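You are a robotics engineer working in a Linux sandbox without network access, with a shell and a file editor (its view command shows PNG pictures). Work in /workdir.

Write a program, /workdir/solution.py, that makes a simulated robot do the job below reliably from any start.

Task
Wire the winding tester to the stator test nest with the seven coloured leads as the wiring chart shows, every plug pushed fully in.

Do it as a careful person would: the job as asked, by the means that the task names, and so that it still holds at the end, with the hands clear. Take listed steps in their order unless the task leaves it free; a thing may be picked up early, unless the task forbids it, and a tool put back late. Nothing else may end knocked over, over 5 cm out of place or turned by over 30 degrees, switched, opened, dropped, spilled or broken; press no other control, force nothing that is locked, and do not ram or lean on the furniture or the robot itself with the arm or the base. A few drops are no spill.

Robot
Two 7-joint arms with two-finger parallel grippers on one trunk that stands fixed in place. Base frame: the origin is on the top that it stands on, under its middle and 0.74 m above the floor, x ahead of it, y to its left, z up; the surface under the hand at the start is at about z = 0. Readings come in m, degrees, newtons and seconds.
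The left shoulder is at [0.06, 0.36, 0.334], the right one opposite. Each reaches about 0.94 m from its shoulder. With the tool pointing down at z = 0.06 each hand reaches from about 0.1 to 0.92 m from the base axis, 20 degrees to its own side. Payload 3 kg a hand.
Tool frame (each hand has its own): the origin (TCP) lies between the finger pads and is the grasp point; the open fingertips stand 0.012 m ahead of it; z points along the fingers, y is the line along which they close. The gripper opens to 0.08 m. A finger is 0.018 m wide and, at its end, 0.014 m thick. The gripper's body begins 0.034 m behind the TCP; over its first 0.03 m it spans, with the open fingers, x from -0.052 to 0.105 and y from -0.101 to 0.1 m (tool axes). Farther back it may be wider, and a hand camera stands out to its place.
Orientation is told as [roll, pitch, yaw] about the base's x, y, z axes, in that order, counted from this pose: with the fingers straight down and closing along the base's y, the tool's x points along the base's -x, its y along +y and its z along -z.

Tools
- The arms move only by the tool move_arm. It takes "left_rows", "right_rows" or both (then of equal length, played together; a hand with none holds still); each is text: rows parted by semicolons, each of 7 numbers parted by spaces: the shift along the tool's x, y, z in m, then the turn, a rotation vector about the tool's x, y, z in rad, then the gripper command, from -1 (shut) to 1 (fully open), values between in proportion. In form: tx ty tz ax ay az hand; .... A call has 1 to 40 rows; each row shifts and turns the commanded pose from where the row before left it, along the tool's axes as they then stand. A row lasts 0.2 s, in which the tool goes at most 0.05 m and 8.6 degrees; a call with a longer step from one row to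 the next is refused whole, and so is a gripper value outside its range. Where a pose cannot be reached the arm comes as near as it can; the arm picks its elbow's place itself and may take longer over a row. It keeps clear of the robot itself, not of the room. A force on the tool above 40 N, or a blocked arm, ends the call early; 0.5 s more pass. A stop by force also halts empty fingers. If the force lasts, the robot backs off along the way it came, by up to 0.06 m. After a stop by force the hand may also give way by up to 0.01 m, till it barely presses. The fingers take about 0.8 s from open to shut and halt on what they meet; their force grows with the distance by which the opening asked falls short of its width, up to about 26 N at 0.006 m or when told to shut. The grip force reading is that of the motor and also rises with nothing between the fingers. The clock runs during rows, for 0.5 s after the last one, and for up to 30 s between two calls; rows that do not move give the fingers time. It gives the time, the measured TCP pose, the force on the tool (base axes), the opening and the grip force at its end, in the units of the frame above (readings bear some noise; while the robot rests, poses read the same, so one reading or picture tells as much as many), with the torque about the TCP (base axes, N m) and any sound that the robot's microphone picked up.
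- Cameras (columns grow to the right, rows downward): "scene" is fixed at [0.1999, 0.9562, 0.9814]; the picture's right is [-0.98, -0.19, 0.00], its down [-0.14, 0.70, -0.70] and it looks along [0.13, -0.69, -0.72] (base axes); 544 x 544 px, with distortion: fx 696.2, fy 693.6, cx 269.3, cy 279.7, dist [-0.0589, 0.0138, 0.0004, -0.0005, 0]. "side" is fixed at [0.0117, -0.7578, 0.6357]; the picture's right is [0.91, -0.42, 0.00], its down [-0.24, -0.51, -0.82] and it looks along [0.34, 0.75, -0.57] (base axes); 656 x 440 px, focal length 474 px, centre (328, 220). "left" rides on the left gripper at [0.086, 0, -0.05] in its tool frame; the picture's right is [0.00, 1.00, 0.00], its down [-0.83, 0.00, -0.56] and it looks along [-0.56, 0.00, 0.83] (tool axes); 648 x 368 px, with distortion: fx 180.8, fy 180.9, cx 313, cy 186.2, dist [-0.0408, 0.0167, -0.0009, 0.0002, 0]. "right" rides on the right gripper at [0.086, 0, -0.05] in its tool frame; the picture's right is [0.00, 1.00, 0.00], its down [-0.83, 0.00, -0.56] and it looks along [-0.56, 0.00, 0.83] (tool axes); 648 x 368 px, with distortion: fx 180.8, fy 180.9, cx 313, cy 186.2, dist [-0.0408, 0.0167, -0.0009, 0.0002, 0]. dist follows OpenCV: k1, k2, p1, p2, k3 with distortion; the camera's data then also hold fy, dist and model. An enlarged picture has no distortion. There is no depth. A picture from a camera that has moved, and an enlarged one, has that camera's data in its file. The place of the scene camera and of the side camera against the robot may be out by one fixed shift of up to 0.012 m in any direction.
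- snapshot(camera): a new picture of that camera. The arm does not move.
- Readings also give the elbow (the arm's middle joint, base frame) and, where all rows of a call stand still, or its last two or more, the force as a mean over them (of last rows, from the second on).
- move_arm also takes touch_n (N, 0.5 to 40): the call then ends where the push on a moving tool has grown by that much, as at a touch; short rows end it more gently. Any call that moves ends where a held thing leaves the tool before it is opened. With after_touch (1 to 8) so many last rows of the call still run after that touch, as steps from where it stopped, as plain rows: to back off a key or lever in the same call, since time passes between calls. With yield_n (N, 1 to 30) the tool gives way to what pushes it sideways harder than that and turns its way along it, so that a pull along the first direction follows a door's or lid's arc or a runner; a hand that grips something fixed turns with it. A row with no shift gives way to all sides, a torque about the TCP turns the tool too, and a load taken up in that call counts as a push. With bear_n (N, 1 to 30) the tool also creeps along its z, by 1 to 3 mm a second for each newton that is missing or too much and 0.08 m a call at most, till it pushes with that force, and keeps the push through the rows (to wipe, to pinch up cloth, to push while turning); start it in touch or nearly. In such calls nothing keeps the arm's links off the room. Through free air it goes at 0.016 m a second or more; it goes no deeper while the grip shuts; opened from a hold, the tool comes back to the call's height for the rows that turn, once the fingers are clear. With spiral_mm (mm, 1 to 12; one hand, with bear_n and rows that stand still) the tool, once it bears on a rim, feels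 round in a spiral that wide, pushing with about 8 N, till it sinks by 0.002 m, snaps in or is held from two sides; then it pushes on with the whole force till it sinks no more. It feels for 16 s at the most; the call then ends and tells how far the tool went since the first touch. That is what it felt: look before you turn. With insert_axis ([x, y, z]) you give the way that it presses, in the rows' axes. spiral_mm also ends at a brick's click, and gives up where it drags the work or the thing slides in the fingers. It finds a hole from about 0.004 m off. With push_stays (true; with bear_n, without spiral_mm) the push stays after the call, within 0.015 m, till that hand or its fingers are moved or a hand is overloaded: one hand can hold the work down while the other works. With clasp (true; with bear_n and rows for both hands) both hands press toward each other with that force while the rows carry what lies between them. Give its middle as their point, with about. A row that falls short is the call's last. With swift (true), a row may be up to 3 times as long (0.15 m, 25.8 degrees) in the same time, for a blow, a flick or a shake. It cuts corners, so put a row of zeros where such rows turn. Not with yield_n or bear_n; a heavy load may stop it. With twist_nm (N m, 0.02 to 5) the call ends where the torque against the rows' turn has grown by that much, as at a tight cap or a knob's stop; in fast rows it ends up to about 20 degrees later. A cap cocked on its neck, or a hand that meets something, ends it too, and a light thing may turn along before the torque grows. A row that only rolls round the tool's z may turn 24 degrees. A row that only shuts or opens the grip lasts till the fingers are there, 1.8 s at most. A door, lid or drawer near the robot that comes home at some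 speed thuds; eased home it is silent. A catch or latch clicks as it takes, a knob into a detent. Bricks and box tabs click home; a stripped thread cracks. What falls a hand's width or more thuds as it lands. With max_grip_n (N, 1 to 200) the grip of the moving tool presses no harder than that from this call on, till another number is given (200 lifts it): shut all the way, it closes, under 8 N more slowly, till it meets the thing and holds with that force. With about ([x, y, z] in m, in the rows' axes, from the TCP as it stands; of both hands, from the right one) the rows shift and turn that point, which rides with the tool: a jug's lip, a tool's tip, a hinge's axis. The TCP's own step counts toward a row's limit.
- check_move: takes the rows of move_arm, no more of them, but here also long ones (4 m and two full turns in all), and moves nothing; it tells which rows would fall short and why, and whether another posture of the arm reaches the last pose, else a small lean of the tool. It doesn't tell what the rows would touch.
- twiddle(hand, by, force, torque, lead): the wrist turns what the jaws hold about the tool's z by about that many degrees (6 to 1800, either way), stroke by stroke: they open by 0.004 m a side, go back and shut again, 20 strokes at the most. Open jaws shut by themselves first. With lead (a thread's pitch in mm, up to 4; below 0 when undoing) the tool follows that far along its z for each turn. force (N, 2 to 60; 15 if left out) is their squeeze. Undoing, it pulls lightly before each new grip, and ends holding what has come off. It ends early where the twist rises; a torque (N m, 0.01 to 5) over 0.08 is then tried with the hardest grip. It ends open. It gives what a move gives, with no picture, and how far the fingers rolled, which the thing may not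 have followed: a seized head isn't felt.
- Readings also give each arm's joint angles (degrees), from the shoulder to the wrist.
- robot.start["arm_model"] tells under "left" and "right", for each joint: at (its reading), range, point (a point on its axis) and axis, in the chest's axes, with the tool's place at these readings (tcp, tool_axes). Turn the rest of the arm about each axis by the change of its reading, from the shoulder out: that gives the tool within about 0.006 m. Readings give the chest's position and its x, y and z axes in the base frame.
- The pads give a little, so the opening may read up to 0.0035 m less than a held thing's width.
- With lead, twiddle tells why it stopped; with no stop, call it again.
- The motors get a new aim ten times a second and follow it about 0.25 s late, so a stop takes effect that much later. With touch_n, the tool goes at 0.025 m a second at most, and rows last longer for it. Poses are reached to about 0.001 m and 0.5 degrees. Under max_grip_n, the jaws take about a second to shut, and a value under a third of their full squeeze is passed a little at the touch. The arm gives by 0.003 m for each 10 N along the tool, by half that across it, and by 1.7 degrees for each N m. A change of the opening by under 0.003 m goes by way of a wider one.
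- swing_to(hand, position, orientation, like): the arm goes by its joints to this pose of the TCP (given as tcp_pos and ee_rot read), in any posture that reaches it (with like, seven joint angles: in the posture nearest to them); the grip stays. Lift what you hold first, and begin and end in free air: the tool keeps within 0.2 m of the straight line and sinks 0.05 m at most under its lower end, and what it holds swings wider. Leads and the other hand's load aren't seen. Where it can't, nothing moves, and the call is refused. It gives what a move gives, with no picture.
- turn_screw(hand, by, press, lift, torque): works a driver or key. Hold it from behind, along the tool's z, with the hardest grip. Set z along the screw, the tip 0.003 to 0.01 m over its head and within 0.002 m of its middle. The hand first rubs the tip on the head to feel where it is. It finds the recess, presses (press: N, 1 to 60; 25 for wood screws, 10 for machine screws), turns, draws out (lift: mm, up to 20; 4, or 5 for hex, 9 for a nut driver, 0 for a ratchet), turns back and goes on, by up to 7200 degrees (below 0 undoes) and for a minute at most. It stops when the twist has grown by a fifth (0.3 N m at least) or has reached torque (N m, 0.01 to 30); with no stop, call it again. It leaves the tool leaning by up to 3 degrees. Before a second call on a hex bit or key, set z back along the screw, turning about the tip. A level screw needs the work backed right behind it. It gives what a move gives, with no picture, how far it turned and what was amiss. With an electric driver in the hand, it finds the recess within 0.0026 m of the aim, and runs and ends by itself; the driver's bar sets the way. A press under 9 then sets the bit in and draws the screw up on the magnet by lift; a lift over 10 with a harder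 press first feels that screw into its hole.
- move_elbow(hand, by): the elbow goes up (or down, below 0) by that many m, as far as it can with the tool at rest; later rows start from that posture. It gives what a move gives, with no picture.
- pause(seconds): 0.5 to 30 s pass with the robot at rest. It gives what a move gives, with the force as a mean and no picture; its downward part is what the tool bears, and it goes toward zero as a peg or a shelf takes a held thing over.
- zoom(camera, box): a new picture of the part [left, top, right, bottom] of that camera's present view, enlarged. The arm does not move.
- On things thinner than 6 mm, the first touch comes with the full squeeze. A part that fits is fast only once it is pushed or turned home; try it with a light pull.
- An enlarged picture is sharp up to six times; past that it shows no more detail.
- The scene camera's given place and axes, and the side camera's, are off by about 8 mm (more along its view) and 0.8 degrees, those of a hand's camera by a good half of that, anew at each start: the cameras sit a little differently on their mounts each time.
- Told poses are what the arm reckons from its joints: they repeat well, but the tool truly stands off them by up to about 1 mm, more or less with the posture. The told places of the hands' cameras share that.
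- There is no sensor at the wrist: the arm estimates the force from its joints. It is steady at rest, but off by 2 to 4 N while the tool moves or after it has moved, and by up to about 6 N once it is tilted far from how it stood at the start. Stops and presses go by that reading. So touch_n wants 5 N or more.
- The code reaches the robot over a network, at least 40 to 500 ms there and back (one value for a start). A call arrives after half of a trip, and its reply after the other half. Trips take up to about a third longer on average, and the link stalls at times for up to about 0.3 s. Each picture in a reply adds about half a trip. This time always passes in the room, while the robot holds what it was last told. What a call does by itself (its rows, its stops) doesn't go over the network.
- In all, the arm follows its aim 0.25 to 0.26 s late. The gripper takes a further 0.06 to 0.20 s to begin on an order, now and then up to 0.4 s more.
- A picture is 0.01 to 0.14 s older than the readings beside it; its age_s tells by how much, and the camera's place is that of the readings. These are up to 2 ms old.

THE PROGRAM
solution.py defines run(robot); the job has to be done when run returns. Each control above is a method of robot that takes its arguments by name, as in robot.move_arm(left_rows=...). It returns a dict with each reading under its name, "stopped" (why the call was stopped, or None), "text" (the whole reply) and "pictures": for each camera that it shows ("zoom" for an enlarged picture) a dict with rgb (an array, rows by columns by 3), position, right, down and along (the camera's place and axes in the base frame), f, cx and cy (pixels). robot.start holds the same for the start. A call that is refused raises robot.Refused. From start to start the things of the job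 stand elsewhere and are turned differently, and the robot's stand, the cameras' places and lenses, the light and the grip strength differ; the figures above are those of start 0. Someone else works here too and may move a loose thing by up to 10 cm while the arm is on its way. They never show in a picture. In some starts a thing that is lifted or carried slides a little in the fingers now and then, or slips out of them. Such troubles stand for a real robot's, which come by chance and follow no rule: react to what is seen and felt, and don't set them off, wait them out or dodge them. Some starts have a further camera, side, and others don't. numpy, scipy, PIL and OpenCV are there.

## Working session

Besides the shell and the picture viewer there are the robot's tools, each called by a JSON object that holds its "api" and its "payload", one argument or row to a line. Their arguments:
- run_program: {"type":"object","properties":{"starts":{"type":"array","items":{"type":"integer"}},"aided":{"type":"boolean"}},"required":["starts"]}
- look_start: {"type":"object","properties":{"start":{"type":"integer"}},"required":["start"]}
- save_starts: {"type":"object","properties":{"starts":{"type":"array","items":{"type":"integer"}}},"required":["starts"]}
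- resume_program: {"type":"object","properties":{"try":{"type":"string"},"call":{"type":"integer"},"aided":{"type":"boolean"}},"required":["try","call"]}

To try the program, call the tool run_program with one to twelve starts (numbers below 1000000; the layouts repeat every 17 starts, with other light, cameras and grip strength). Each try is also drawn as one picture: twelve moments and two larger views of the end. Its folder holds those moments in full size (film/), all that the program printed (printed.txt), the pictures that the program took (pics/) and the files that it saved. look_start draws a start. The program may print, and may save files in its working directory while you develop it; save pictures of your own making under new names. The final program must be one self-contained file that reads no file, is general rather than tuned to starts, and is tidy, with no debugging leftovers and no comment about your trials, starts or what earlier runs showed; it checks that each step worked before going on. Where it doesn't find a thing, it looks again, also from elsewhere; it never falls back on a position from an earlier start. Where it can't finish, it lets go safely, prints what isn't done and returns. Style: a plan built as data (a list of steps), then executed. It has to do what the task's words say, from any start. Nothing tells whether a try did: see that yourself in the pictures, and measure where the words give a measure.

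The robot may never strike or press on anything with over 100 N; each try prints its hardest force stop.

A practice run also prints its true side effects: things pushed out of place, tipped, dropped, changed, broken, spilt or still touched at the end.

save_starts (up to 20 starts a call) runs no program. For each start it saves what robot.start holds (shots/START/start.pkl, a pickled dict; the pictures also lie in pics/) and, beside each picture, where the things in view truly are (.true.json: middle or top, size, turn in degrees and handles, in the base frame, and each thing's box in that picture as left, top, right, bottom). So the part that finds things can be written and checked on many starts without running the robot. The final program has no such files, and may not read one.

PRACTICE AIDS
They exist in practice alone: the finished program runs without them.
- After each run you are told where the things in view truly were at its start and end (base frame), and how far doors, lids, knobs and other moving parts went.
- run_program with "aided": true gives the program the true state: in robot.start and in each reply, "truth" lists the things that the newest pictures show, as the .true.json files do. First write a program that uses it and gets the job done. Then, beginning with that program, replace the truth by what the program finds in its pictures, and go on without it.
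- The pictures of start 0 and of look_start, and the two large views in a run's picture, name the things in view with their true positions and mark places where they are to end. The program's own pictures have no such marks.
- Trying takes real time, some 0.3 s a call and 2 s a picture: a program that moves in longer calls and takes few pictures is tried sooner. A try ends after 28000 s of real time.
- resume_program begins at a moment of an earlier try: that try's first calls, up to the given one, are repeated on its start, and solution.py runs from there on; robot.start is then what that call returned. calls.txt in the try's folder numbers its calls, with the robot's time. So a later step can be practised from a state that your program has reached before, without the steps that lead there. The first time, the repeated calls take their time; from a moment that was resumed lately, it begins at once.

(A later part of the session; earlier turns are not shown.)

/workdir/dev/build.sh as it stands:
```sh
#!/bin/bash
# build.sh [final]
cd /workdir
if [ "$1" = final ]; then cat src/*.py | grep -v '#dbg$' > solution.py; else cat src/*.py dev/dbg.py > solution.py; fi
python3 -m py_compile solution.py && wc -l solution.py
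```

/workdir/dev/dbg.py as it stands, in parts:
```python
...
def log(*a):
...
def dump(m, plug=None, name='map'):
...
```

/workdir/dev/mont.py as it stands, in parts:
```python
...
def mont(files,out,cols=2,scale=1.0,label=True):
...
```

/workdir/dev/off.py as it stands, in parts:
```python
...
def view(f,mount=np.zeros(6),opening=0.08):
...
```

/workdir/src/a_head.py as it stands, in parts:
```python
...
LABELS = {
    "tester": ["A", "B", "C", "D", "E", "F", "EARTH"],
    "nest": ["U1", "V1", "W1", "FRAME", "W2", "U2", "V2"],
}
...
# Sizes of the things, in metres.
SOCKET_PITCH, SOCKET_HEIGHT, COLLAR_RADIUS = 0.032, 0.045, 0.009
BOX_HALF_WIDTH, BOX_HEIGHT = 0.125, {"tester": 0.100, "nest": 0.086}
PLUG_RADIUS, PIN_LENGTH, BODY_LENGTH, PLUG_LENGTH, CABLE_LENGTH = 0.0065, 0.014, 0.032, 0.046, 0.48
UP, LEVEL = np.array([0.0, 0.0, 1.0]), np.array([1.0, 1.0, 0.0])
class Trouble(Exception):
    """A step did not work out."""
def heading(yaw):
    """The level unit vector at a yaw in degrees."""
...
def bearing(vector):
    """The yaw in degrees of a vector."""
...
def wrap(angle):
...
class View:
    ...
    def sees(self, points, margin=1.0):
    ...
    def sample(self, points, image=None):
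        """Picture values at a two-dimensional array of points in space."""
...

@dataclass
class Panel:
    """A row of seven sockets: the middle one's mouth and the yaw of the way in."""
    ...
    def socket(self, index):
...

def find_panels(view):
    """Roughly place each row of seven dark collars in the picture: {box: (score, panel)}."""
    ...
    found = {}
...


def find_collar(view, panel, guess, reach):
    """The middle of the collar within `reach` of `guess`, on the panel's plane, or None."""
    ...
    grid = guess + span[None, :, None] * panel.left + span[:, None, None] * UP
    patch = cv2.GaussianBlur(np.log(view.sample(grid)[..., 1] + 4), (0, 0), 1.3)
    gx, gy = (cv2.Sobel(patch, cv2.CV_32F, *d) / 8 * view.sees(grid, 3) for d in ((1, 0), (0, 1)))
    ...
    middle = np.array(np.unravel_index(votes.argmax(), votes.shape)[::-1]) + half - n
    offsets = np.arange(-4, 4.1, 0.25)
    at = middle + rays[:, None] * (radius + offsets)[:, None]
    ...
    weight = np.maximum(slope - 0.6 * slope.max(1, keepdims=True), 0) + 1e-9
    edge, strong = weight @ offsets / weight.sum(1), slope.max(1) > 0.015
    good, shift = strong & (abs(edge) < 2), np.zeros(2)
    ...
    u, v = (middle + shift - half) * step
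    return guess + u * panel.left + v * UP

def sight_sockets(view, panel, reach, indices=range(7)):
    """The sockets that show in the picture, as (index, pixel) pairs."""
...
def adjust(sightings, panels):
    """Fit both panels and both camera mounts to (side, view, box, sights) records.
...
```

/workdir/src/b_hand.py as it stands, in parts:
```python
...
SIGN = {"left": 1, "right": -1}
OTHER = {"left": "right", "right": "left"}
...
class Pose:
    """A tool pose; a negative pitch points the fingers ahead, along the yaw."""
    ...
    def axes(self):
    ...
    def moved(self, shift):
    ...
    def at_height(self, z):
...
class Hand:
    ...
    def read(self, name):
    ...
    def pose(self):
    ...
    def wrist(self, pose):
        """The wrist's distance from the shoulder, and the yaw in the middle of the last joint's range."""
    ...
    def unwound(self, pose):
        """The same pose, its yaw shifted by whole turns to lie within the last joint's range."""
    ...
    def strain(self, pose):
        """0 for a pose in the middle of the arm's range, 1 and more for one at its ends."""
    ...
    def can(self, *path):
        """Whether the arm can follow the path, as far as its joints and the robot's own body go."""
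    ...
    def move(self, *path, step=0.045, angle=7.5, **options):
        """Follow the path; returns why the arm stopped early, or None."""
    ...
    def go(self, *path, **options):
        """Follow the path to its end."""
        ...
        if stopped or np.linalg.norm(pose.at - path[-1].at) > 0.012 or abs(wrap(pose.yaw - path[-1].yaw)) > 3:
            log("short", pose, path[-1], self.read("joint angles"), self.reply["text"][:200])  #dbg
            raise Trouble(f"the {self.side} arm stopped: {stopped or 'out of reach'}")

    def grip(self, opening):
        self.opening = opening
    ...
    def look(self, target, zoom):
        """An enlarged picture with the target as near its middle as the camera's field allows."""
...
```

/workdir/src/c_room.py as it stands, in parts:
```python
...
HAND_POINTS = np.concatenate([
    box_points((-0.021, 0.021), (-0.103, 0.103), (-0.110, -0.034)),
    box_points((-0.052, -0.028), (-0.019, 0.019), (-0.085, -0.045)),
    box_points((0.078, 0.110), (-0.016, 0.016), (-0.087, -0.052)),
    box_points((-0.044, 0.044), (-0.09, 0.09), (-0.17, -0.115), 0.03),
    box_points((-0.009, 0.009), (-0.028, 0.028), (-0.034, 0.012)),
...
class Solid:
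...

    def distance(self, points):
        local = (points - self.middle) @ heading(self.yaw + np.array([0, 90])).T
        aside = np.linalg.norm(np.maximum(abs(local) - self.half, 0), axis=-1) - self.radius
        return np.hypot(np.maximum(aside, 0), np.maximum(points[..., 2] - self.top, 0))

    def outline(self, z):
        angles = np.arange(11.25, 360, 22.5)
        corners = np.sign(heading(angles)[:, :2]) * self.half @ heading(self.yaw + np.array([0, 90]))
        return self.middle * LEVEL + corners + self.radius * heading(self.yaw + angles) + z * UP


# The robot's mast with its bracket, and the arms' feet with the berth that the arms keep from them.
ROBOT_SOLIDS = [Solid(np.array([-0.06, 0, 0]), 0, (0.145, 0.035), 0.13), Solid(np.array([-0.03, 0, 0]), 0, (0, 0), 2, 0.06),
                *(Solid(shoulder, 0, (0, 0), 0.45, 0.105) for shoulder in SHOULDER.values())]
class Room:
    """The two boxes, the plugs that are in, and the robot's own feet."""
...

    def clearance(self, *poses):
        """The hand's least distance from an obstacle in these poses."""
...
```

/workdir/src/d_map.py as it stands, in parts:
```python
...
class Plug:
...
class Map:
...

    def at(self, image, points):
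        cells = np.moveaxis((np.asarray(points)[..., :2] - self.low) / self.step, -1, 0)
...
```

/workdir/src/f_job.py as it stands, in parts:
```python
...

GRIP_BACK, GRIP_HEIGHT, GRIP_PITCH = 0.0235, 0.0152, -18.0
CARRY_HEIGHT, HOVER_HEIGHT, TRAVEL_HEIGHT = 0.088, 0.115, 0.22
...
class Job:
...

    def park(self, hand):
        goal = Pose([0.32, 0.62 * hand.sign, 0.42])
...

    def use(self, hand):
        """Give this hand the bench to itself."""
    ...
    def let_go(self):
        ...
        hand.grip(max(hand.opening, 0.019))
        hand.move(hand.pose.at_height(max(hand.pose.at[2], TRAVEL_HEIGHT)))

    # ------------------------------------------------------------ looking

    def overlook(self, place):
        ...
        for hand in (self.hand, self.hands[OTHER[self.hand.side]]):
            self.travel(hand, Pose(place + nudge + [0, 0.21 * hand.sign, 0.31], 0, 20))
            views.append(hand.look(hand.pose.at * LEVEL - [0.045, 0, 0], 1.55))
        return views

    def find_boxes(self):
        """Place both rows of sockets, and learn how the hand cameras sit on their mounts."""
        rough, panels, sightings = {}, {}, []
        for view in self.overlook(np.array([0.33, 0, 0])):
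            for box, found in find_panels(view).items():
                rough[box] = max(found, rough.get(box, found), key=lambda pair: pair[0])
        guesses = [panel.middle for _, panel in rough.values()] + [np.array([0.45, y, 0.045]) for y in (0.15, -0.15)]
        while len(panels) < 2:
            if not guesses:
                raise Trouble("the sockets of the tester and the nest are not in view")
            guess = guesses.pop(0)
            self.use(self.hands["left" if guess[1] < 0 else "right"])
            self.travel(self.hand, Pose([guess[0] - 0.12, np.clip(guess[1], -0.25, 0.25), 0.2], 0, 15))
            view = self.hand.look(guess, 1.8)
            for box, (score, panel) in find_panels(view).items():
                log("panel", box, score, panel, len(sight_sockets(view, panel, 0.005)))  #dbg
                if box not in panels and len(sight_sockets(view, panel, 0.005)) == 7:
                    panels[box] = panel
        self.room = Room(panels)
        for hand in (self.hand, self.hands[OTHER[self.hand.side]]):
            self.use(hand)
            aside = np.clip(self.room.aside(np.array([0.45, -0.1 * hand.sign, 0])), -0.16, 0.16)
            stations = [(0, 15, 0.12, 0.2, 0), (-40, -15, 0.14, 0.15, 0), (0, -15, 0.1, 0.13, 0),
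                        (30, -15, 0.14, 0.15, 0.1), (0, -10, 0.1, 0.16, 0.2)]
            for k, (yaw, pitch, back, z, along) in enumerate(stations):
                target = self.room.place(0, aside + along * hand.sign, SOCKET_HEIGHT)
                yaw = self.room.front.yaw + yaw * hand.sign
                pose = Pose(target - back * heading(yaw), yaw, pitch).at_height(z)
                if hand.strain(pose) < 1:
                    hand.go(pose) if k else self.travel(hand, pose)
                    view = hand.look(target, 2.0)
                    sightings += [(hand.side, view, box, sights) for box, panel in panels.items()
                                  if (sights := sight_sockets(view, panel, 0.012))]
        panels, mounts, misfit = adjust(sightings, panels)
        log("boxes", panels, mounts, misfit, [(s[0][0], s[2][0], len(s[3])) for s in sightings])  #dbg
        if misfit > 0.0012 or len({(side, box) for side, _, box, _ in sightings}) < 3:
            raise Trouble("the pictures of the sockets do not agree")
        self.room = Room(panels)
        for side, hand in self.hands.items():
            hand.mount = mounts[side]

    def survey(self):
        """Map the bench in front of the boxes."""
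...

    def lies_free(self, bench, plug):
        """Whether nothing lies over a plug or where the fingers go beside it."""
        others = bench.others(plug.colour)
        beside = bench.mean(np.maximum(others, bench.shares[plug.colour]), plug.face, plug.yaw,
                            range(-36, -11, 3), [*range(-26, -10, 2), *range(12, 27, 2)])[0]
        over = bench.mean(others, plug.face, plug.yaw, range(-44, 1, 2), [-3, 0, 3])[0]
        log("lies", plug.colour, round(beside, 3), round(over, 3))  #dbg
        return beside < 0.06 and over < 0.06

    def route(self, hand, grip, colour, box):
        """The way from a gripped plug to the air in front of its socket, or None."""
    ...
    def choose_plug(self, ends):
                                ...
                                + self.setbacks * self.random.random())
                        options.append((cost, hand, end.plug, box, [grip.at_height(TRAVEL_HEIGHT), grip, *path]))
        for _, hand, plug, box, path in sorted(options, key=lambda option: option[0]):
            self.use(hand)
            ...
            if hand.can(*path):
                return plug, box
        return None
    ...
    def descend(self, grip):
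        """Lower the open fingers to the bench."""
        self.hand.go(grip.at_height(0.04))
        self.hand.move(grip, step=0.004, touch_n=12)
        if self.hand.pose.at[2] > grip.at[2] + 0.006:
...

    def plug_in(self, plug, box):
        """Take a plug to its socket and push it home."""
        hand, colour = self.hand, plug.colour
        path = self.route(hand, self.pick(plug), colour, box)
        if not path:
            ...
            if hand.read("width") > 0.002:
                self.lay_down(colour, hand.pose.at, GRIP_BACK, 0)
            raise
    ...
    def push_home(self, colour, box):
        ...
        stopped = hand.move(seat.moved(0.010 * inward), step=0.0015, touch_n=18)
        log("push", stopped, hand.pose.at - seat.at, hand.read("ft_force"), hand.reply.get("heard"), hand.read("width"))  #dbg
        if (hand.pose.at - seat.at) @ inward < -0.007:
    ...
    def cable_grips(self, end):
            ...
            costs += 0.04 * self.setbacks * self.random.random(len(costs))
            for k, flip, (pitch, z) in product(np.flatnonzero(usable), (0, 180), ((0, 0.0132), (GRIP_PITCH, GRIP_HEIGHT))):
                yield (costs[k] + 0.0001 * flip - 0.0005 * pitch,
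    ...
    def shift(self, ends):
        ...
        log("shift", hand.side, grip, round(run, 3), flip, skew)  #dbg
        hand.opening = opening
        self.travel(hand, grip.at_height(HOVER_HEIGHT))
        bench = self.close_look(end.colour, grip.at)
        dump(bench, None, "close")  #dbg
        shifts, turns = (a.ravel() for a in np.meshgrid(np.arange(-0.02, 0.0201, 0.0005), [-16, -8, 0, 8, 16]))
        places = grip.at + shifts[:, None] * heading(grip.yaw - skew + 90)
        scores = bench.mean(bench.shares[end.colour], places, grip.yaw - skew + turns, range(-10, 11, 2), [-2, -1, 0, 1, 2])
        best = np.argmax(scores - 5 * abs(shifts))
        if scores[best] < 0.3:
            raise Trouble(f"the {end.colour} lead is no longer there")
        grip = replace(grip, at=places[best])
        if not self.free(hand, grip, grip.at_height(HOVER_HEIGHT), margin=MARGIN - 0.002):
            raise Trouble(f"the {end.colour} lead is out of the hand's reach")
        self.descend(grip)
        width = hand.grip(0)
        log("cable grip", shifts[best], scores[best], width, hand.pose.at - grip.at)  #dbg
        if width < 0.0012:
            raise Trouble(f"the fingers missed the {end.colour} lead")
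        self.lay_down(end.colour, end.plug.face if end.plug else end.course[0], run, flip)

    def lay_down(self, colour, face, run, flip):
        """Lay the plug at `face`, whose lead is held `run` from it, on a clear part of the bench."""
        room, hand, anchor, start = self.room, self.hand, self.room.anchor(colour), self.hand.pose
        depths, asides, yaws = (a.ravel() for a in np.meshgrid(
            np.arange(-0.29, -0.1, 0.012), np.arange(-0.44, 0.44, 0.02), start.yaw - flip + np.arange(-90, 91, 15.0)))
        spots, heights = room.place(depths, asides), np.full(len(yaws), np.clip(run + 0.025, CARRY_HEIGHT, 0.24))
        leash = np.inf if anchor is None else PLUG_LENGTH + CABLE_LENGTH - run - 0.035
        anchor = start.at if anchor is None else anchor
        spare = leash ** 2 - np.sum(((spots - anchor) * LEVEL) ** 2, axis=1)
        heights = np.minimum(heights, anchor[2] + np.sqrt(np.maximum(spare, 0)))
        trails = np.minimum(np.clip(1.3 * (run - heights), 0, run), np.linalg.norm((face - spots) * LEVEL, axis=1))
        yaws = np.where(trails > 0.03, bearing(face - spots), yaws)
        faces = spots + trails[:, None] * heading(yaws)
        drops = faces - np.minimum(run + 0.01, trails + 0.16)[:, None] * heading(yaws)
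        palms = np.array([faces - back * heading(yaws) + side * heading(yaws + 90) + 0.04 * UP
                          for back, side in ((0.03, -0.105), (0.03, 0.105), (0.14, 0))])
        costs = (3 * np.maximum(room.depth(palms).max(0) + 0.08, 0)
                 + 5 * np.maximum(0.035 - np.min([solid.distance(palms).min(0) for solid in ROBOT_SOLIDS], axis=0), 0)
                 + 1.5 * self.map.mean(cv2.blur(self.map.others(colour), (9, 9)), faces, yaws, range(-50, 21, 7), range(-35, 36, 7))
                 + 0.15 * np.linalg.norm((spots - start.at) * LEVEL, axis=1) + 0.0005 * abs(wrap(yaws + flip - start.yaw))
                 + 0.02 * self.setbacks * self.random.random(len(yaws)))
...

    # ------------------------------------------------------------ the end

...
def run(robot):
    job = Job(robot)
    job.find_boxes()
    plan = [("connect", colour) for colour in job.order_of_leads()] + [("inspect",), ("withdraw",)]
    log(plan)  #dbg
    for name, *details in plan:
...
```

View /workdir/pics/m.png

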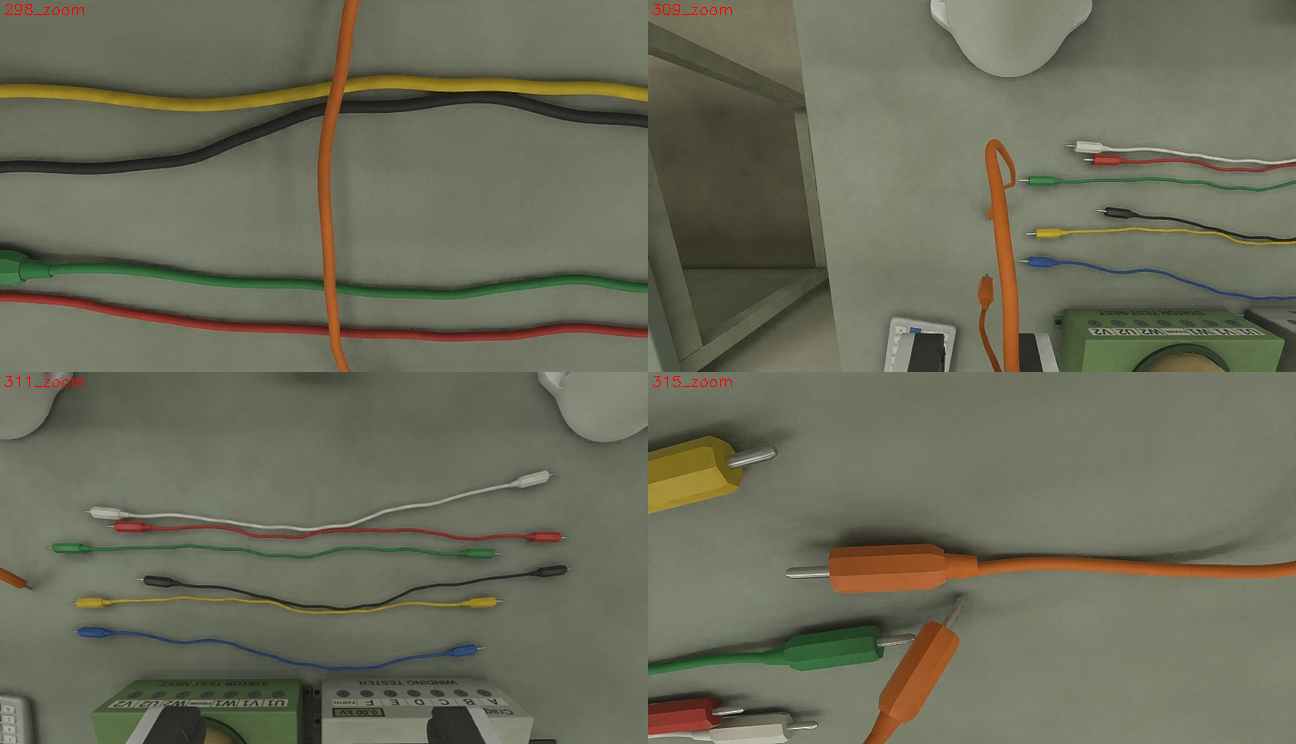

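```bash
cd /workdir && python3 - <<'EOF'
p='src/a_head.py'; s=open(p).read()
a=s.index('def find_panels(view):'); b=s.index('def find_collar(')
s=s[:a]+'''def find_rows(view):
    """Roughly place the two likeliest rows of seven dark collars in the picture, as (score, panel)."""
    step = 0.002
    xs, ys = np.arange(0.28, 0.64, step), np.arange(-0.65, 0.65, step)
    grid = np.stack([*np.meshgrid(xs, ys, indexing="ij"), np.full((len(xs), len(ys)), SOCKET_HEIGHT)], -1)
    logs = np.log(cv2.GaussianBlur(view.rgb[..., 1], (0, 0), 0.8) + 4)
    rays = [np.array([0, np.cos(a), np.sin(a)]) for a in np.radians([0, 45, 135, 180, 225, 270, 315])]
    rim = np.min([view.sample(grid + 0.012 * ray, logs) - view.sample(grid + 0.0058 * ray, logs) for ray in rays], 0)
    collar = ndimage.maximum_filter(np.tanh(np.maximum(rim / 0.25, -0.2)) * view.sees(grid), (3, 1))
    yaws, found = np.arange(-24.0, 24.1, 1.5), []
    rows = np.array([np.mean([np.roll(collar, np.rint(k * SOCKET_PITCH / step * heading(yaw + 90)[:2]).astype(int), (0, 1))
                              for k in range(-3, 4)], axis=0) for yaw in yaws])
    while len(found) < 2 and rows.max() > 0.25:
        best = np.unravel_index(rows.argmax(), rows.shape)
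        found.append((rows[best], Panel(grid[best[1:]], yaws[best[0]])))
        rows[:, np.linalg.norm(grid - grid[best[1:]], axis=-1) < 0.21] = 0
    return found


def whole_row(view, panel):
    """The panel centred on its seven collars if just so many show in a row, else None."""
    indices = [index for index, _ in sight_sockets(view, panel, 0.008, range(-2, 9))]
    firsts = [first for first in indices if set(range(first, first + 7)) <= set(indices)]
    return Panel(panel.socket(firsts[0] + 3), panel.yaw) if len(firsts) == 1 else None


def greenness(view, panel):
    """How green the panel is between its collars."""
    return np.median(np.log(view.sample(panel.socket(np.arange(0.5, 6))[None]) + 4) @ [-0.5, 1, -0.5])


'''+s[b:]
open(p,'w').write(s)

p='src/b_hand.py'; s=open(p).read()
s=s.replace('''    def grip(self, opening):''','''    def swing(self, goal):
        """To a pose in free air by the joints, which brings the elbow up and untwists the wrist."""
        middle = self.wrist(goal)[1] + 45 * self.sign
        like = [-middle, 0, 0, 130, 0, 50 + goal.pitch, self.unwound(goal).yaw - middle]
        try:
            self.reply = self.robot.swing_to(hand=self.side, position=list(goal.at), like=like,
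                                             orientation=[goal.roll, goal.pitch, goal.yaw])
        except self.robot.Refused as why:
            log("swing refused", why)  #dbg
            self.go(goal)
        if np.linalg.norm(self.pose.at - goal.at) > 0.012:
            raise Trouble(f"the {self.side} arm stopped: {self.reply['stopped']}")

    def grip(self, opening):''').replace('except self.robot.Refused as why:','except self.robot.Refused as why:')
s=s.replace('''self.read("joint angles"), self.reply["text"][:200])''','''self.read("joint angles"))''')
open(p,'w').write(s)

p='src/d_map.py'; s=open(p).read()
s=s.replace('''    def at(self, image, points):''','''    def bulky(self, colour):
        """Where there is something thicker than a cable, but for that lead."""
        width = int(0.0075 / self.step) | 1
        disc = cv2.getStructuringElement(cv2.MORPH_ELLIPSE, (width, width))
        shares = [cv2.morphologyEx(share, cv2.MORPH_OPEN, disc) for name, share in self.shares.items() if name != colour]
        return np.max(shares, axis=0)

    def at(self, image, points):''')
open(p,'w').write(s)
EOF
cat > /tmp/c.py <<'EOF'
exec(open('/workdir/dev/off.py').read())
for d in ['005_start0','005_start6','005_start10','005_start13','008_start3','008_start0']:
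    for f in sorted(glob.glob(f'runs/{d}/pics/*zoom.png'))[:8]:
        v=view(f); t=time.time(); R=find_rows(v)
        print(d,'p%4.0f y%4.0f z%.2f'%(v.tool.pitch,v.tool.yaw,v.tool.at[2]),[('%.2f'%s,np.round(p.middle[:2],3).tolist(),len(sight_sockets(v,p,0.008,range(-2,9))),whole_row(v,p) is not None,'%.2f'%greenness(v,p)) for s,p in R])
EOF
python3 /tmp/c.py
```

```text
005_start0 p  20 y   0 z0.31 [('0.92', [0.446, 0.088], 5, False, '0.07'), ('0.35', [0.444, -0.192], 1, False, '0.28')]
005_start0 p  20 y   0 z0.31 [('0.80', [0.45, 0.094], 7, True, '0.08'), ('0.61', [0.45, -0.188], 6, False, '0.32')]
005_start0 p -15 y   0 z0.18 [('0.97', [0.444, 0.09], 6, False, '0.08')]
005_start0 p -15 y   0 z0.18 [('0.82', [0.446, -0.19], 7, True, '0.34'), ('0.42', [0.454, 0.096], 3, False, '0.08')]
005_start0 p -15 y  -8 z0.17 [('0.97', [0.446, 0.09], 7, True, '0.07')]
005_start0 p -15 y   3 z0.18 [('0.82', [0.446, -0.19], 7, True, '0.34'), ('0.32', [0.454, 0.032], 0, False, '0.08')]
005_start6 p  20 y   0 z0.31 [('0.89', [0.446, 0.144], 4, False, '0.09'), ('0.53', [0.444, -0.138], 3, False, '0.32')]
005_start6 p  20 y   0 z0.31 [('0.73', [0.444, -0.138], 7, True, '0.33'), ('0.69', [0.446, 0.136], 5, False, '0.08')]
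005_start6 p -15 y   0 z0.18 [('0.98', [0.444, 0.144], 6, False, '0.10'), ('0.36', [0.438, -0.134], 0, False, '0.32')]
005_start6 p -15 y   0 z0.18 [('0.67', [0.446, -0.138], 6, False, '0.33'), ('0.27', [0.464, 0.134], 0, False, '0.08')]
005_start6 p -15 y  -8 z0.17 [('0.97', [0.446, 0.144], 7, True, '0.09')]
005_start6 p -15 y   4 z0.17 [('0.71', [0.446, -0.138], 5, False, '0.33')]
005_start10 p  20 y   0 z0.31 [('0.89', [0.444, 0.242], 7, True, '0.06'), ('0.66', [0.446, -0.042], 7, True, '0.31')]
005_start10 p  20 y   0 z0.31 [('0.63', [0.448, -0.046], 6, False, '0.31'), ('0.32', [0.454, 0.23], 3, False, '0.05')]
005_start10 p -15 y   0 z0.18 [('0.98', [0.44, 0.242], 7, True, '0.06'), ('0.71', [0.442, -0.038], 6, False, '0.30')]
005_start10 p -15 y   0 z0.18 [('0.82', [0.446, -0.048], 2, False, '0.29')]
005_start10 p -15 y  -8 z0.17 [('0.97', [0.44, 0.242], 7, True, '0.06'), ('0.52', [0.442, -0.04], 4, False, '0.28')]
005_start10 p -15 y   4 z0.18 [('0.72', [0.448, -0.048], 3, False, '0.30')]
005_start13 p  20 y   0 z0.31 [('0.88', [0.444, 0.242], 4, False, '0.08'), ('0.50', [0.442, -0.036], 3, False, '0.31')]
005_start13 p  20 y   0 z0.31 [('0.45', [0.446, -0.036], 5, False, '0.30'), ('0.33', [0.45, 0.238], 3, False, '0.08')]
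005_start13 p -15 y   0 z0.18 [('0.94', [0.442, 0.24], 0, False, '0.08'), ('0.67', [0.44, -0.034], 0, False, '0.32')]
005_start13 p -15 y  -0 z0.18 [('0.70', [0.446, -0.038], 4, False, '0.33')]
005_start13 p -15 y  -8 z0.17 [('0.95', [0.442, 0.24], 1, False, '0.07'), ('0.48', [0.438, -0.034], 0, False, '0.31')]
005_start13 p -15 y   4 z0.18 [('0.65', [0.444, -0.04], 4, False, '0.32')]
008_start3 p  20 y   0 z0.31 [('0.89', [0.446, 0.134], 7, True, '0.08'), ('0.44', [0.446, -0.148], 4, False, '0.27')]
008_start3 p  20 y   0 z0.31 [('0.73', [0.452, 0.14], 6, False, '0.08'), ('0.68', [0.452, -0.14], 7, True, '0.31')]
008_start3 p  15 y  -0 z0.20 [('0.81', [0.45, 0.108], 6, False, '0.08'), ('0.38', [0.446, -0.138], 3, False, '0.32')]
008_start3 p  15 y   0 z0.20 [('0.80', [0.446, -0.144], 7, True, '0.34'), ('0.41', [0.452, 0.14], 1, False, '0.07')]
008_start3 p  15 y  -0 z0.20 [('0.72', [0.446, -0.144], 6, False, '0.35'), ('0.41', [0.452, 0.172], 2, False, '0.06')]
008_start3 p -15 y -40 z0.15 [('0.85', [0.444, -0.142], 7, True, '0.34'), ('0.28', [0.454, 0.14], 2, False, '0.08')]
008_start3 p -15 y  -0 z0.13 [('0.87', [0.446, -0.144], 7, True, '0.34'), ('0.29', [0.452, 0.076], 0, False, '0.08')]
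008_start3 p -14 y  30 z0.15 [('0.66', [0.448, -0.112], 5, False, '0.33'), ('0.38', [0.45, 0.138], 3, False, '0.08')]
008_start0 p  20 y  -0 z0.31 [('0.89', [0.446, 0.088], 6, False, '0.08'), ('0.36', [0.444, -0.192], 1, False, '0.26')]
008_start0 p  20 y   0 z0.31 [('0.75', [0.45, 0.096], 7, True, '0.08'), ('0.60', [0.45, -0.19], 7, True, '0.32')]
008_start0 p  15 y   0 z0.20 [('0.96', [0.45, 0.09], 7, True, '0.07'), ('0.32', [0.45, -0.16], 3, False, '0.24')]
008_start0 p  15 y  -0 z0.20 [('0.76', [0.444, -0.192], 7, True, '0.34'), ('0.42', [0.446, 0.09], 3, False, '0.07')]
008_start0 p  15 y  -1 z0.20 [('0.59', [0.444, -0.192], 5, False, '0.32'), ('0.35', [0.444, 0.088], 3, False, '0.06')]
008_start0 p -15 y -41 z0.15 [('0.68', [0.446, -0.19], 5, False, '0.32'), ('0.55', [0.45, 0.092], 4, False, '0.08')]
008_start0 p -15 y  -1 z0.13 [('0.86', [0.444, -0.19], 7, True, '0.34'), ('0.56', [0.444, 0.088], 4, False, '0.07')]
008_start0 p -15 y  29 z0.15 [('0.68', [0.446, 0.086], 6, False, '0.07'), ('0.39', [0.446, -0.194], 4, False, '0.32')]
```

```bash
cd /workdir && cat > /tmp/c2.py <<'EOF'
exec(open('/workdir/dev/off.py').read())
ims=[]
for d,k in [('005_start13',2),('005_start13',3),('005_start10',3),('005_start6',5),('005_start0',2)]:
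    f=sorted(glob.glob(f'runs/{d}/pics/*zoom.png'))[k]
    v=view(f); p=find_rows(v)[0][1]
    step=0.0003; us=np.arange(-0.115,0.115,step); ws=np.arange(-0.016,0.016,step)
    g=p.middle+us[None,:,None]*p.left+ws[:,None,None]*UP
    im=np.clip(v.sample(g)[...,::-1]*1.8,0,255).astype(np.uint8).copy()
    for i in range(7):
        c=find_collar(v,p,p.socket(i),0.008)
        q=p.socket(i) if c is None else c
        cv2.circle(im,(int(((q-p.middle)@p.left+0.115)/step),int((q[2]-p.middle[2]+0.016)/step)),30,(0,0,255) if c is None else (0,255,0),1)
    ims.append(im)
mont(ims,'pics/m.png',1,1.6)
EOF
python3 /tmp/c2.py
```

```text
(no output)
```

View /workdir/pics/m.png

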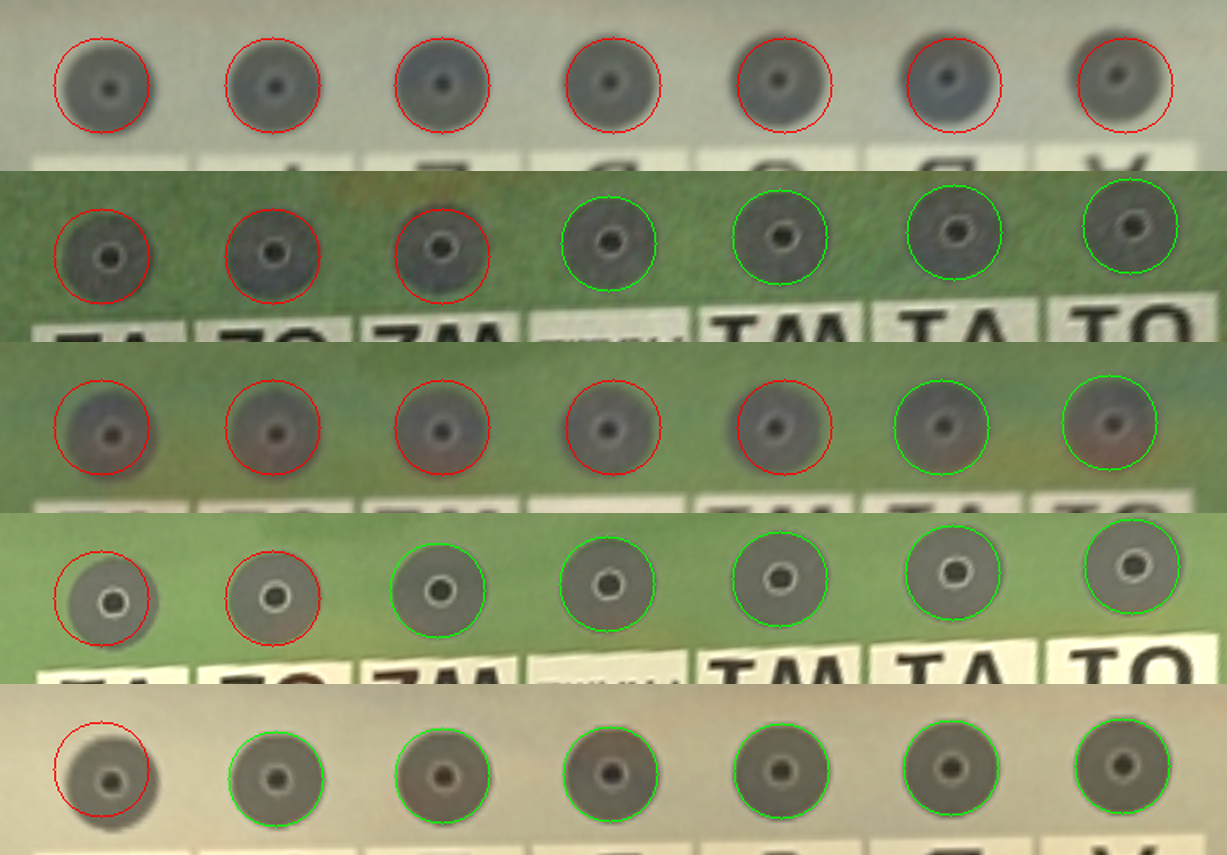

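```bash
cd /workdir && python3 - <<'EOF'
p='src/a_head.py'; s=open(p).read()
s=s.replace("patch = cv2.GaussianBlur(np.log(view.sample(grid)[..., 1] + 4), (0, 0), 1.3)","patch = cv2.GaussianBlur(np.log(view.sample(grid) + 4) @ COLLAR_CONTRAST, (0, 0), 1.5)")
s=s.replace("logs = np.log(cv2.GaussianBlur(view.rgb[..., 1], (0, 0), 0.8) + 4)","logs = np.log(cv2.GaussianBlur(view.rgb, (0, 0), 0.8) + 4) @ COLLAR_CONTRAST")
s=s.replace('''@dataclass
class Panel:''','''# The mix of the colour channels in which a collar is darker than either panel.
COLLAR_CONTRAST = np.array([0, 1.4, -0.4], np.float32)


@dataclass
class Panel:''')
a=s.index("    edge, strong = weight"); b=s.index("    return guess + u * panel.left")
s=s[:a]+'''    edge, strong = weight @ offsets / weight.sum(1), slope.max(1) > 0.014
    good, ring = strong & (abs(edge - np.median(edge)) < 2.5), np.c_[rays, np.ones(len(rays))]
    for _ in range(3):
        if good.sum() < 30:
            return None
        fit = np.linalg.lstsq(ring[good], edge[good], rcond=None)[0]
        good = strong & (abs(edge - ring @ fit) < 1.3)
    u, v = (middle + fit[:2] - half) * step
'''+s[b:]
s=s.replace("offsets = np.arange(-4, 4.1, 0.25)","offsets = np.arange(-5.5, 4.6, 0.25)")
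s=s.replace("COLLAR_RADIUS = 0.032, 0.045, 0.009","COLLAR_RADIUS = 0.032, 0.045, 0.0088")
open(p,'w').write(s)
EOF
python3 /tmp/c.py | grep -v 'p  20\|p  15'
```

```text
005_start0 p -15 y   0 z0.18 [('0.97', [0.444, 0.09], 7, True, '0.08')]
005_start0 p -15 y   0 z0.18 [('0.93', [0.446, -0.19], 7, True, '0.34'), ('0.42', [0.454, 0.096], 3, False, '0.08')]
005_start0 p -15 y  -8 z0.17 [('0.98', [0.446, 0.09], 7, True, '0.07')]
005_start0 p -15 y   3 z0.18 [('0.93', [0.446, -0.19], 7, True, '0.34'), ('0.33', [0.454, 0.032], 0, False, '0.08')]
005_start6 p -15 y   0 z0.18 [('0.98', [0.444, 0.144], 7, True, '0.10'), ('0.40', [0.438, -0.134], 3, False, '0.32')]
005_start6 p -15 y   0 z0.18 [('0.82', [0.444, -0.138], 7, True, '0.33'), ('0.28', [0.464, 0.134], 0, False, '0.08')]
005_start6 p -15 y  -8 z0.17 [('0.98', [0.446, 0.144], 7, True, '0.09')]
005_start6 p -15 y   4 z0.17 [('0.85', [0.446, -0.138], 7, True, '0.33')]
005_start10 p -15 y   0 z0.18 [('0.98', [0.44, 0.242], 7, True, '0.06'), ('0.80', [0.442, -0.038], 6, False, '0.30')]
005_start10 p -15 y   0 z0.18 [('0.92', [0.446, -0.048], 7, True, '0.29')]
005_start10 p -15 y  -8 z0.17 [('0.98', [0.44, 0.242], 7, True, '0.06'), ('0.58', [0.442, -0.04], 4, False, '0.28')]
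005_start10 p -15 y   4 z0.18 [('0.80', [0.448, -0.048], 6, False, '0.30')]
005_start13 p -15 y   0 z0.18 [('0.94', [0.442, 0.24], 7, True, '0.08'), ('0.78', [0.44, -0.034], 6, False, '0.32')]
005_start13 p -15 y  -0 z0.18 [('0.82', [0.446, -0.038], 7, True, '0.33')]
005_start13 p -15 y  -8 z0.17 [('0.96', [0.442, 0.24], 7, True, '0.07'), ('0.54', [0.438, -0.034], 4, False, '0.31')]
005_start13 p -15 y   4 z0.18 [('0.76', [0.444, -0.04], 6, False, '0.32')]
008_start3 p -15 y -40 z0.15 [('0.94', [0.444, -0.142], 7, True, '0.34'), ('0.28', [0.454, 0.14], 2, False, '0.08')]
008_start3 p -15 y  -0 z0.13 [('0.96', [0.446, -0.144], 7, True, '0.34'), ('0.29', [0.452, 0.076], 0, False, '0.08')]
008_start3 p -14 y  30 z0.15 [('0.73', [0.448, -0.112], 5, False, '0.32'), ('0.38', [0.45, 0.138], 4, False, '0.08')]
008_start0 p -15 y -41 z0.15 [('0.76', [0.446, -0.19], 7, True, '0.32'), ('0.55', [0.446, 0.06], 4, False, '0.08')]
008_start0 p -15 y  -1 z0.13 [('0.95', [0.446, -0.192], 7, True, '0.34'), ('0.56', [0.448, 0.09], 4, False, '0.08')]
008_start0 p -15 y  29 z0.15 [('0.68', [0.446, 0.086], 5, False, '0.07'), ('0.44', [0.446, -0.194], 4, False, '0.32')]
```

```bash
cd /workdir && python3 - <<'EOF'
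p='src/f_job.py'; s=open(p).read()
def sub(a,b,new):
    global s
    i=s.index(a); j=s.index(b,i+1); s=s[:i]+new+s[j:]
s=s.replace("GRIP_BACK, GRIP_HEIGHT, GRIP_PITCH = 0.0235, 0.0152, -18.0","GRIP_BACK, GRIP_HEIGHT, GRIP_PITCH = 0.0235, 0.0185, -16.0")
sub("    def park(self, hand):","    def use(self, hand):",'''    def rise(self, hand):
        hand.move(hand.pose.at_height(max(hand.pose.at[2], TRAVEL_HEIGHT)))

    def park(self, hand):
        goal = Pose([0.32, 0.62 * hand.sign, 0.42])
        if np.linalg.norm(hand.pose.at - goal.at) > 0.02:
            self.rise(hand)
            hand.go(goal)

''')
s=s.replace('''        hand.move(hand.pose.at_height(max(hand.pose.at[2], TRAVEL_HEIGHT)))

    # ------------------------------------------------------------ looking''','''        self.rise(hand)

    # ------------------------------------------------------------ looking''')
s=s.replace('''            self.travel(hand, Pose(place + nudge + [0, 0.21 * hand.sign, 0.31], 0, 20))
''','''            if hand.pose.at[2] < TRAVEL_HEIGHT - 0.01:
                self.rise(hand)
            hand.swing(Pose(place + nudge + [0, 0.21 * hand.sign, 0.31], 0, 20))
            log("swung", hand.side, hand.reply["time_s"], hand.read("joint angles"))  #dbg
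''')
sub("    def find_boxes(self):","    def survey(self):",'''    def find_boxes(self):
        """Find both rows of sockets; the nest is the green box."""
        rough = [row for view in self.overlook(np.array([0.33, 0, 0])) for row in find_rows(view)]
        guesses = [panel.middle for _, panel in sorted(rough, key=lambda row: -row[0])]
        guesses += [np.array([0.45, y, SOCKET_HEIGHT]) for y in (0.1, -0.1, 0.28, -0.28)]
        rows = []
        for (back, z), guess in product(((0.1, 0.15), (0.07, 0.16), (0.15, 0.15)), guesses):
            if len(rows) < 2 and all(np.linalg.norm(guess - panel.middle) > 0.15 for _, panel in rows):
                self.use(self.hands["left" if guess[1] < 0 else "right"])
                self.hand.opening = 0.025
                self.travel(self.hand, Pose([guess[0] - back, np.clip(guess[1], -0.26, 0.26), z], 0, -15))
                view = self.hand.look(guess, 1.9)
                for panel in filter(None, (whole_row(view, row) for _, row in find_rows(view))):
                    if all(np.linalg.norm(panel.middle - known.middle) > 0.2 for _, known in rows):
                        rows.append((greenness(view, panel), panel))
                log("rows", guess, rows)  #dbg
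        rows.sort(key=lambda row: row[0])
        if len(rows) != 2 or rows[1][0] - rows[0][0] < 0.1:
            raise Trouble("the sockets of the tester and the nest are not in view")
        self.room = Room({"tester": rows[0][1], "nest": rows[1][1]})

    def calibrate(self):
        """Look at the sockets from several sides, to place them and the hand cameras exactly."""
        room, views = self.room, []
        for hand in (self.hand, self.hands[OTHER[self.hand.side]]):
            self.use(hand)
            hand.opening = 0.025
            aside = np.clip(room.aside(np.array([0.45, -0.1 * hand.sign, 0])), -0.16, 0.16)
            stations = [(0, 25, 0.09, 0.19, 0), (-40, -15, 0.14, 0.15, 0), (0, -15, 0.1, 0.13, 0),
                        (30, -15, 0.14, 0.15, 0.1), (0, -10, 0.1, 0.16, 0.2)]
            for k, (yaw, pitch, back, z, along) in enumerate(stations):
                target = room.place(0, aside + along * hand.sign, SOCKET_HEIGHT)
                yaw = room.front.yaw + yaw * hand.sign
                pose = Pose(target - back * heading(yaw), yaw, pitch).at_height(z)
                if hand.strain(pose) < 1:
                    hand.go(pose) if k else self.travel(hand, pose)
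                    views.append((hand.side, hand.look(target, 2.0)))
        panels = room.panels
        for reach in (0.012, 0.003):
            sightings = [(side, view, box, sights) for (side, view), box in product(views, panels)
                         if (sights := sight_sockets(view, panels[box], reach))]
            if {record[k] for record in sightings for k in (0, 2)} != {*SIGN, *LABELS}:
                raise Trouble("the sockets do not show in the pictures")
            panels, mounts, misfit = adjust(sightings, panels)
        log("boxes", panels, mounts, misfit, " ".join(s[0][0] + s[2][0] + str(len(s[3])) for s in sightings))  #dbg
        if misfit > 0.001:
            raise Trouble("the pictures of the sockets do not agree")
        self.room = Room(panels)
        for side, hand in self.hands.items():
            hand.mount = mounts[side]

''')
sub("    def lies_free(self, bench, plug):","    def route(",'''    def lies_free(self, bench, plug):
        """Whether nothing lies over a plug, and no other plug where the fingers go beside it."""
        beside = bench.mean(bench.bulky(plug.colour), plug.face, plug.yaw,
                            range(-36, -11, 3), [*range(-28, -9, 2), *range(10, 29, 2)])[0]
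        over = bench.mean(bench.others(plug.colour), plug.face, plug.yaw, range(-44, 1, 2), [-3, 0, 3])[0]
        log("lies", plug.colour, round(beside, 3), round(over, 3))  #dbg
        return beside < 0.03 and over < 0.06

''')
s=s.replace("self.lay_down(colour, hand.pose.at, GRIP_BACK, 0)","self.lay_down(replace(end, plug=Plug(colour, hand.pose.at, 0)), GRIP_BACK, 0)")
s=s.replace("options.append((cost, hand, end.plug, box,","options.append((cost, hand, end, box,").replace("for _, hand, plug, box, path in sorted","for _, hand, end, box, path in sorted").replace("                return plug, box","                return end, box")
s=s.replace("def plug_in(self, plug, box):","def plug_in(self, end, box):").replace("hand, colour = self.hand, plug.colour\n        path = self.route(hand, self.pick(plug), colour, box)","hand, colour = self.hand, end.colour\n        path = self.route(hand, self.pick(end.plug), colour, box)")
s=s.replace("((0, 0.0132), (GRIP_PITCH, GRIP_HEIGHT))","((0, 0.0132), (GRIP_PITCH, 0.0152))")
sub("        hand.opening = opening\n","    # ------------------------------------------------------------ the end",'''        hand.opening = opening
        grip = self.find_cable(end.colour, grip, grip.yaw - skew)
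        if not self.free(hand, grip, grip.at_height(HOVER_HEIGHT), margin=MARGIN - 0.002):
            raise Trouble(f"the {end.colour} lead is out of the hand's reach")
        hand.go(grip.at_height(HOVER_HEIGHT))
        self.descend(grip)
        width = hand.grip(0)
        log("cable grip", width, hand.pose.at - grip.at)  #dbg
        if width < 0.0012:
            raise Trouble(f"the fingers missed the {end.colour} lead")
        self.lay_down(end, run, flip)

    def find_cable(self, colour, grip, yaw):
        """The grip, set on the cable as two close pictures show it: a cable may arch above the bench."""
        shifts, heights, turns = (a.ravel() for a in np.meshgrid(
            np.arange(-0.025, 0.0251, 0.0005), np.arange(0.002, 0.04, 0.0015), np.arange(-18, 19, 9)))
        places = grip.at * LEVEL + shifts[:, None] * heading(yaw + 90) + heights[:, None] * UP
        scores = -4 * abs(shifts) - 3 * heights
        for k, aside in enumerate((0.025, -0.025)):
            pose = grip.at_height(0.135).moved(aside * heading(yaw + 90))
            self.hand.go(pose) if k else self.travel(self.hand, pose)
            bench = self.close_look(colour, grip.at * LEVEL)
            dump(bench, None, "close")  #dbg
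            scores += bench.mean(bench.shares[colour], bench.flatten(places, bench.views[0]), yaw + turns,
                                 range(-10, 11, 4), [-2.5, -1.5, 0, 1.5, 2.5]) / 2
        best = scores.argmax()
        log("cable", shifts[best], heights[best], scores[best])  #dbg
        if scores[best] < 0.3:
            raise Trouble(f"the {colour} lead is no longer there")
        return replace(grip, at=places[best]).at_height(max(grip.at[2], heights[best] + 0.006))

    def lay_down(self, end, run, flip):
        """Lay the plug, whose lead is held `run` from its face, where the fingers can get at it."""
        room, hand, colour, start = self.room, self.hand, end.colour, self.hand.pose
        face, anchor = end.plug.face if end.plug else end.course[0], room.anchor(colour)
        depths, asides, yaws = (a.ravel() for a in np.meshgrid(
            np.arange(-0.28, -0.03, 0.012), np.arange(-0.46, 0.461, 0.02), start.yaw - flip + np.arange(-90, 91, 15.0)))
        spots, heights = room.place(depths, asides), np.full(len(yaws), np.clip(run + 0.015, CARRY_HEIGHT, 0.24))
        leash = np.inf if anchor is None else PLUG_LENGTH + CABLE_LENGTH - run - 0.035
        anchor = start.at if anchor is None else anchor
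        spare = leash ** 2 - np.sum(((spots - anchor) * LEVEL) ** 2, axis=1)
        heights = np.minimum(heights, anchor[2] + np.sqrt(np.maximum(spare, 0)))
        trails = np.minimum(np.clip(1.3 * (run - heights), 0, run), np.linalg.norm((face - spots) * LEVEL, axis=1))
        yaws = np.where(trails > 0.03, bearing(face - spots), yaws)
        faces = spots + trails[:, None] * heading(yaws)
        drops = faces - np.minimum(run, trails + 0.16)[:, None] * heading(yaws)
        tops = np.where(trails[:, None] > 0.03, spots, faces - min(run, 0.04) * heading(yaws))

        # The springy cable keeps the plug only where it points on along the rest of the lead.
        behind = end.course[np.argmin(abs(end.run - run - 0.25))]
        palms = np.array([faces - back * heading(yaws) + side * heading(yaws + 90) + 0.04 * UP
                          for back, side in ((0.03, -0.105), (0.03, 0), (0.03, 0.105), (0.14, 0))])
        crowding = cv2.blur(self.map.bulky(colour) + 0.15 * self.map.others(colour), (9, 9))
        costs = (4 * np.maximum(0.045 - room.distance(palms).min(0), 0) + 0.3 * np.maximum(room.depth(faces) + 0.13, 0)
                 + 1.5 * self.map.mean(crowding, faces, yaws, range(-50, 21, 10), range(-40, 41, 10))
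                 + 0.15 * np.linalg.norm((faces - face) * LEVEL, axis=1)
                 + 0.0012 * abs(wrap(yaws - bearing(drops - behind))) + 0.0002 * abs(wrap(yaws + flip - start.yaw))
                 + 0.02 * self.setbacks * self.random.random(len(yaws)))
        costs[(spare < 0) | (np.linalg.norm(drops - anchor, axis=1) > leash)] = np.inf
        for k in np.argsort(costs)[:min(np.isfinite(costs).sum(), 1500)]:
            pitch = start.pitch if run < PLUG_LENGTH else 0
            path = [start.at_height(max(start.at[2], 0.07)), Pose(tops[k] + heights[k] * UP, yaws[k] + flip, pitch),
                    Pose(drops[k] + 0.026 * UP, yaws[k] + flip, pitch)]
            later = plug_grip(faces[k], yaws[k])
            if (min(other.strain(later) for other in self.hands.values()) < 0.75 and self.free(hand, *path)
                    and abs(hand.unwound(path[1]).yaw - start.yaw) < 150 and hand.can(*path)):
                break
        else:
            raise Trouble(f"there is no place for the {colour} lead")
        log("lay", round(costs[k], 3), faces[k], yaws[k], "trail", trails[k], path[1], path[2])  #dbg
        hand.go(*path[:2], step=0.02, angle=6)
        hand.go(path[2], step=0.012)
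        self.shed(colour)

    def shed(self, colour):
        """Open wide and rise, till no cable stays hanging on a finger."""
        hand, low = self.hand, self.hand.pose
        grid = np.stack(np.meshgrid(np.arange(0.016, 0.032, 0.0005), np.arange(-0.04, 0.04, 0.0005), [0.012]), -1)[:, :, 0]
        for swerve in (0, 1, -1):
            if swerve:
                hand.go(low.at_height(0.045), step=0.02)
                hand.move(low.at_height(0.045).moved(0.02 * swerve * heading(low.yaw + 90)), step=0.004, touch_n=12)
            hand.grip(0.056)
            hand.go(hand.pose.at_height(0.13), step=0.025)
            rgb = hand.look(hand.pose.at, 3).sample(hand.pose.at + grid @ hand.pose.axes.T)
            share = lead_colours(rgb, np.median(rgb, axis=(0, 1)))[colour]
            thick = cv2.morphologyEx(share, cv2.MORPH_OPEN, np.ones((7, 7), np.uint8))
            log("shed", swerve, thick.max(0).min(), thick.mean())  #dbg
            if thick.max(0).min() < 0.5:
                return

''')
s=s.replace("        self.hand.go(grip.at_height(0.04))\n","        self.hand.go(grip.moved(0.022 * UP))\n")
s=s.replace("    job.find_boxes()\n","    job.find_boxes()\n    job.calibrate()\n")
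s=s.replace('''        log("push", stopped, hand''','''        log("push", bool(stopped), hand''')
open(p,'w').write(s)

p='src/c_room.py'; s=open(p).read()
i=s.index("    def clearance(")
s=s[:i]+'''    def distance(self, points):
        """From each point to the nearest obstacle."""
        solids = [*self.boxes, self.stator, self.behind, *ROBOT_SOLIDS]
        if self.depth(points).max() > -0.12:
            solids += self.plugs(PLUG_LENGTH + 0.012)
        return np.min([solid.distance(points) for solid in solids], axis=0)

    def clearance(self, *poses):
        """The hand's least distance from an obstacle in these poses."""
        return self.distance(np.array([pose.at + HAND_POINTS @ pose.axes.T for pose in poses])).min()
'''
open(p,'w').write(s)
EOF
dev/build.sh
cat > dev/show.sh <<'EOF'
#!/bin/bash
# show.sh RUNDIR [from] [to]
grep -v '^lies\|^swung\|^inspect' /workdir/runs/$1/log.txt | sed "s/[][']//g; s/stopped in row.*as far along as the tool got/STOP/; s/, / /g; s/0\.\([0-9]\)/.\1/g" | cut -c1-${W:-190} | sed -n "${2:-1},${3:-400}p"
EOF
chmod +x dev/show.sh
```

```text
1141 solution.py
```

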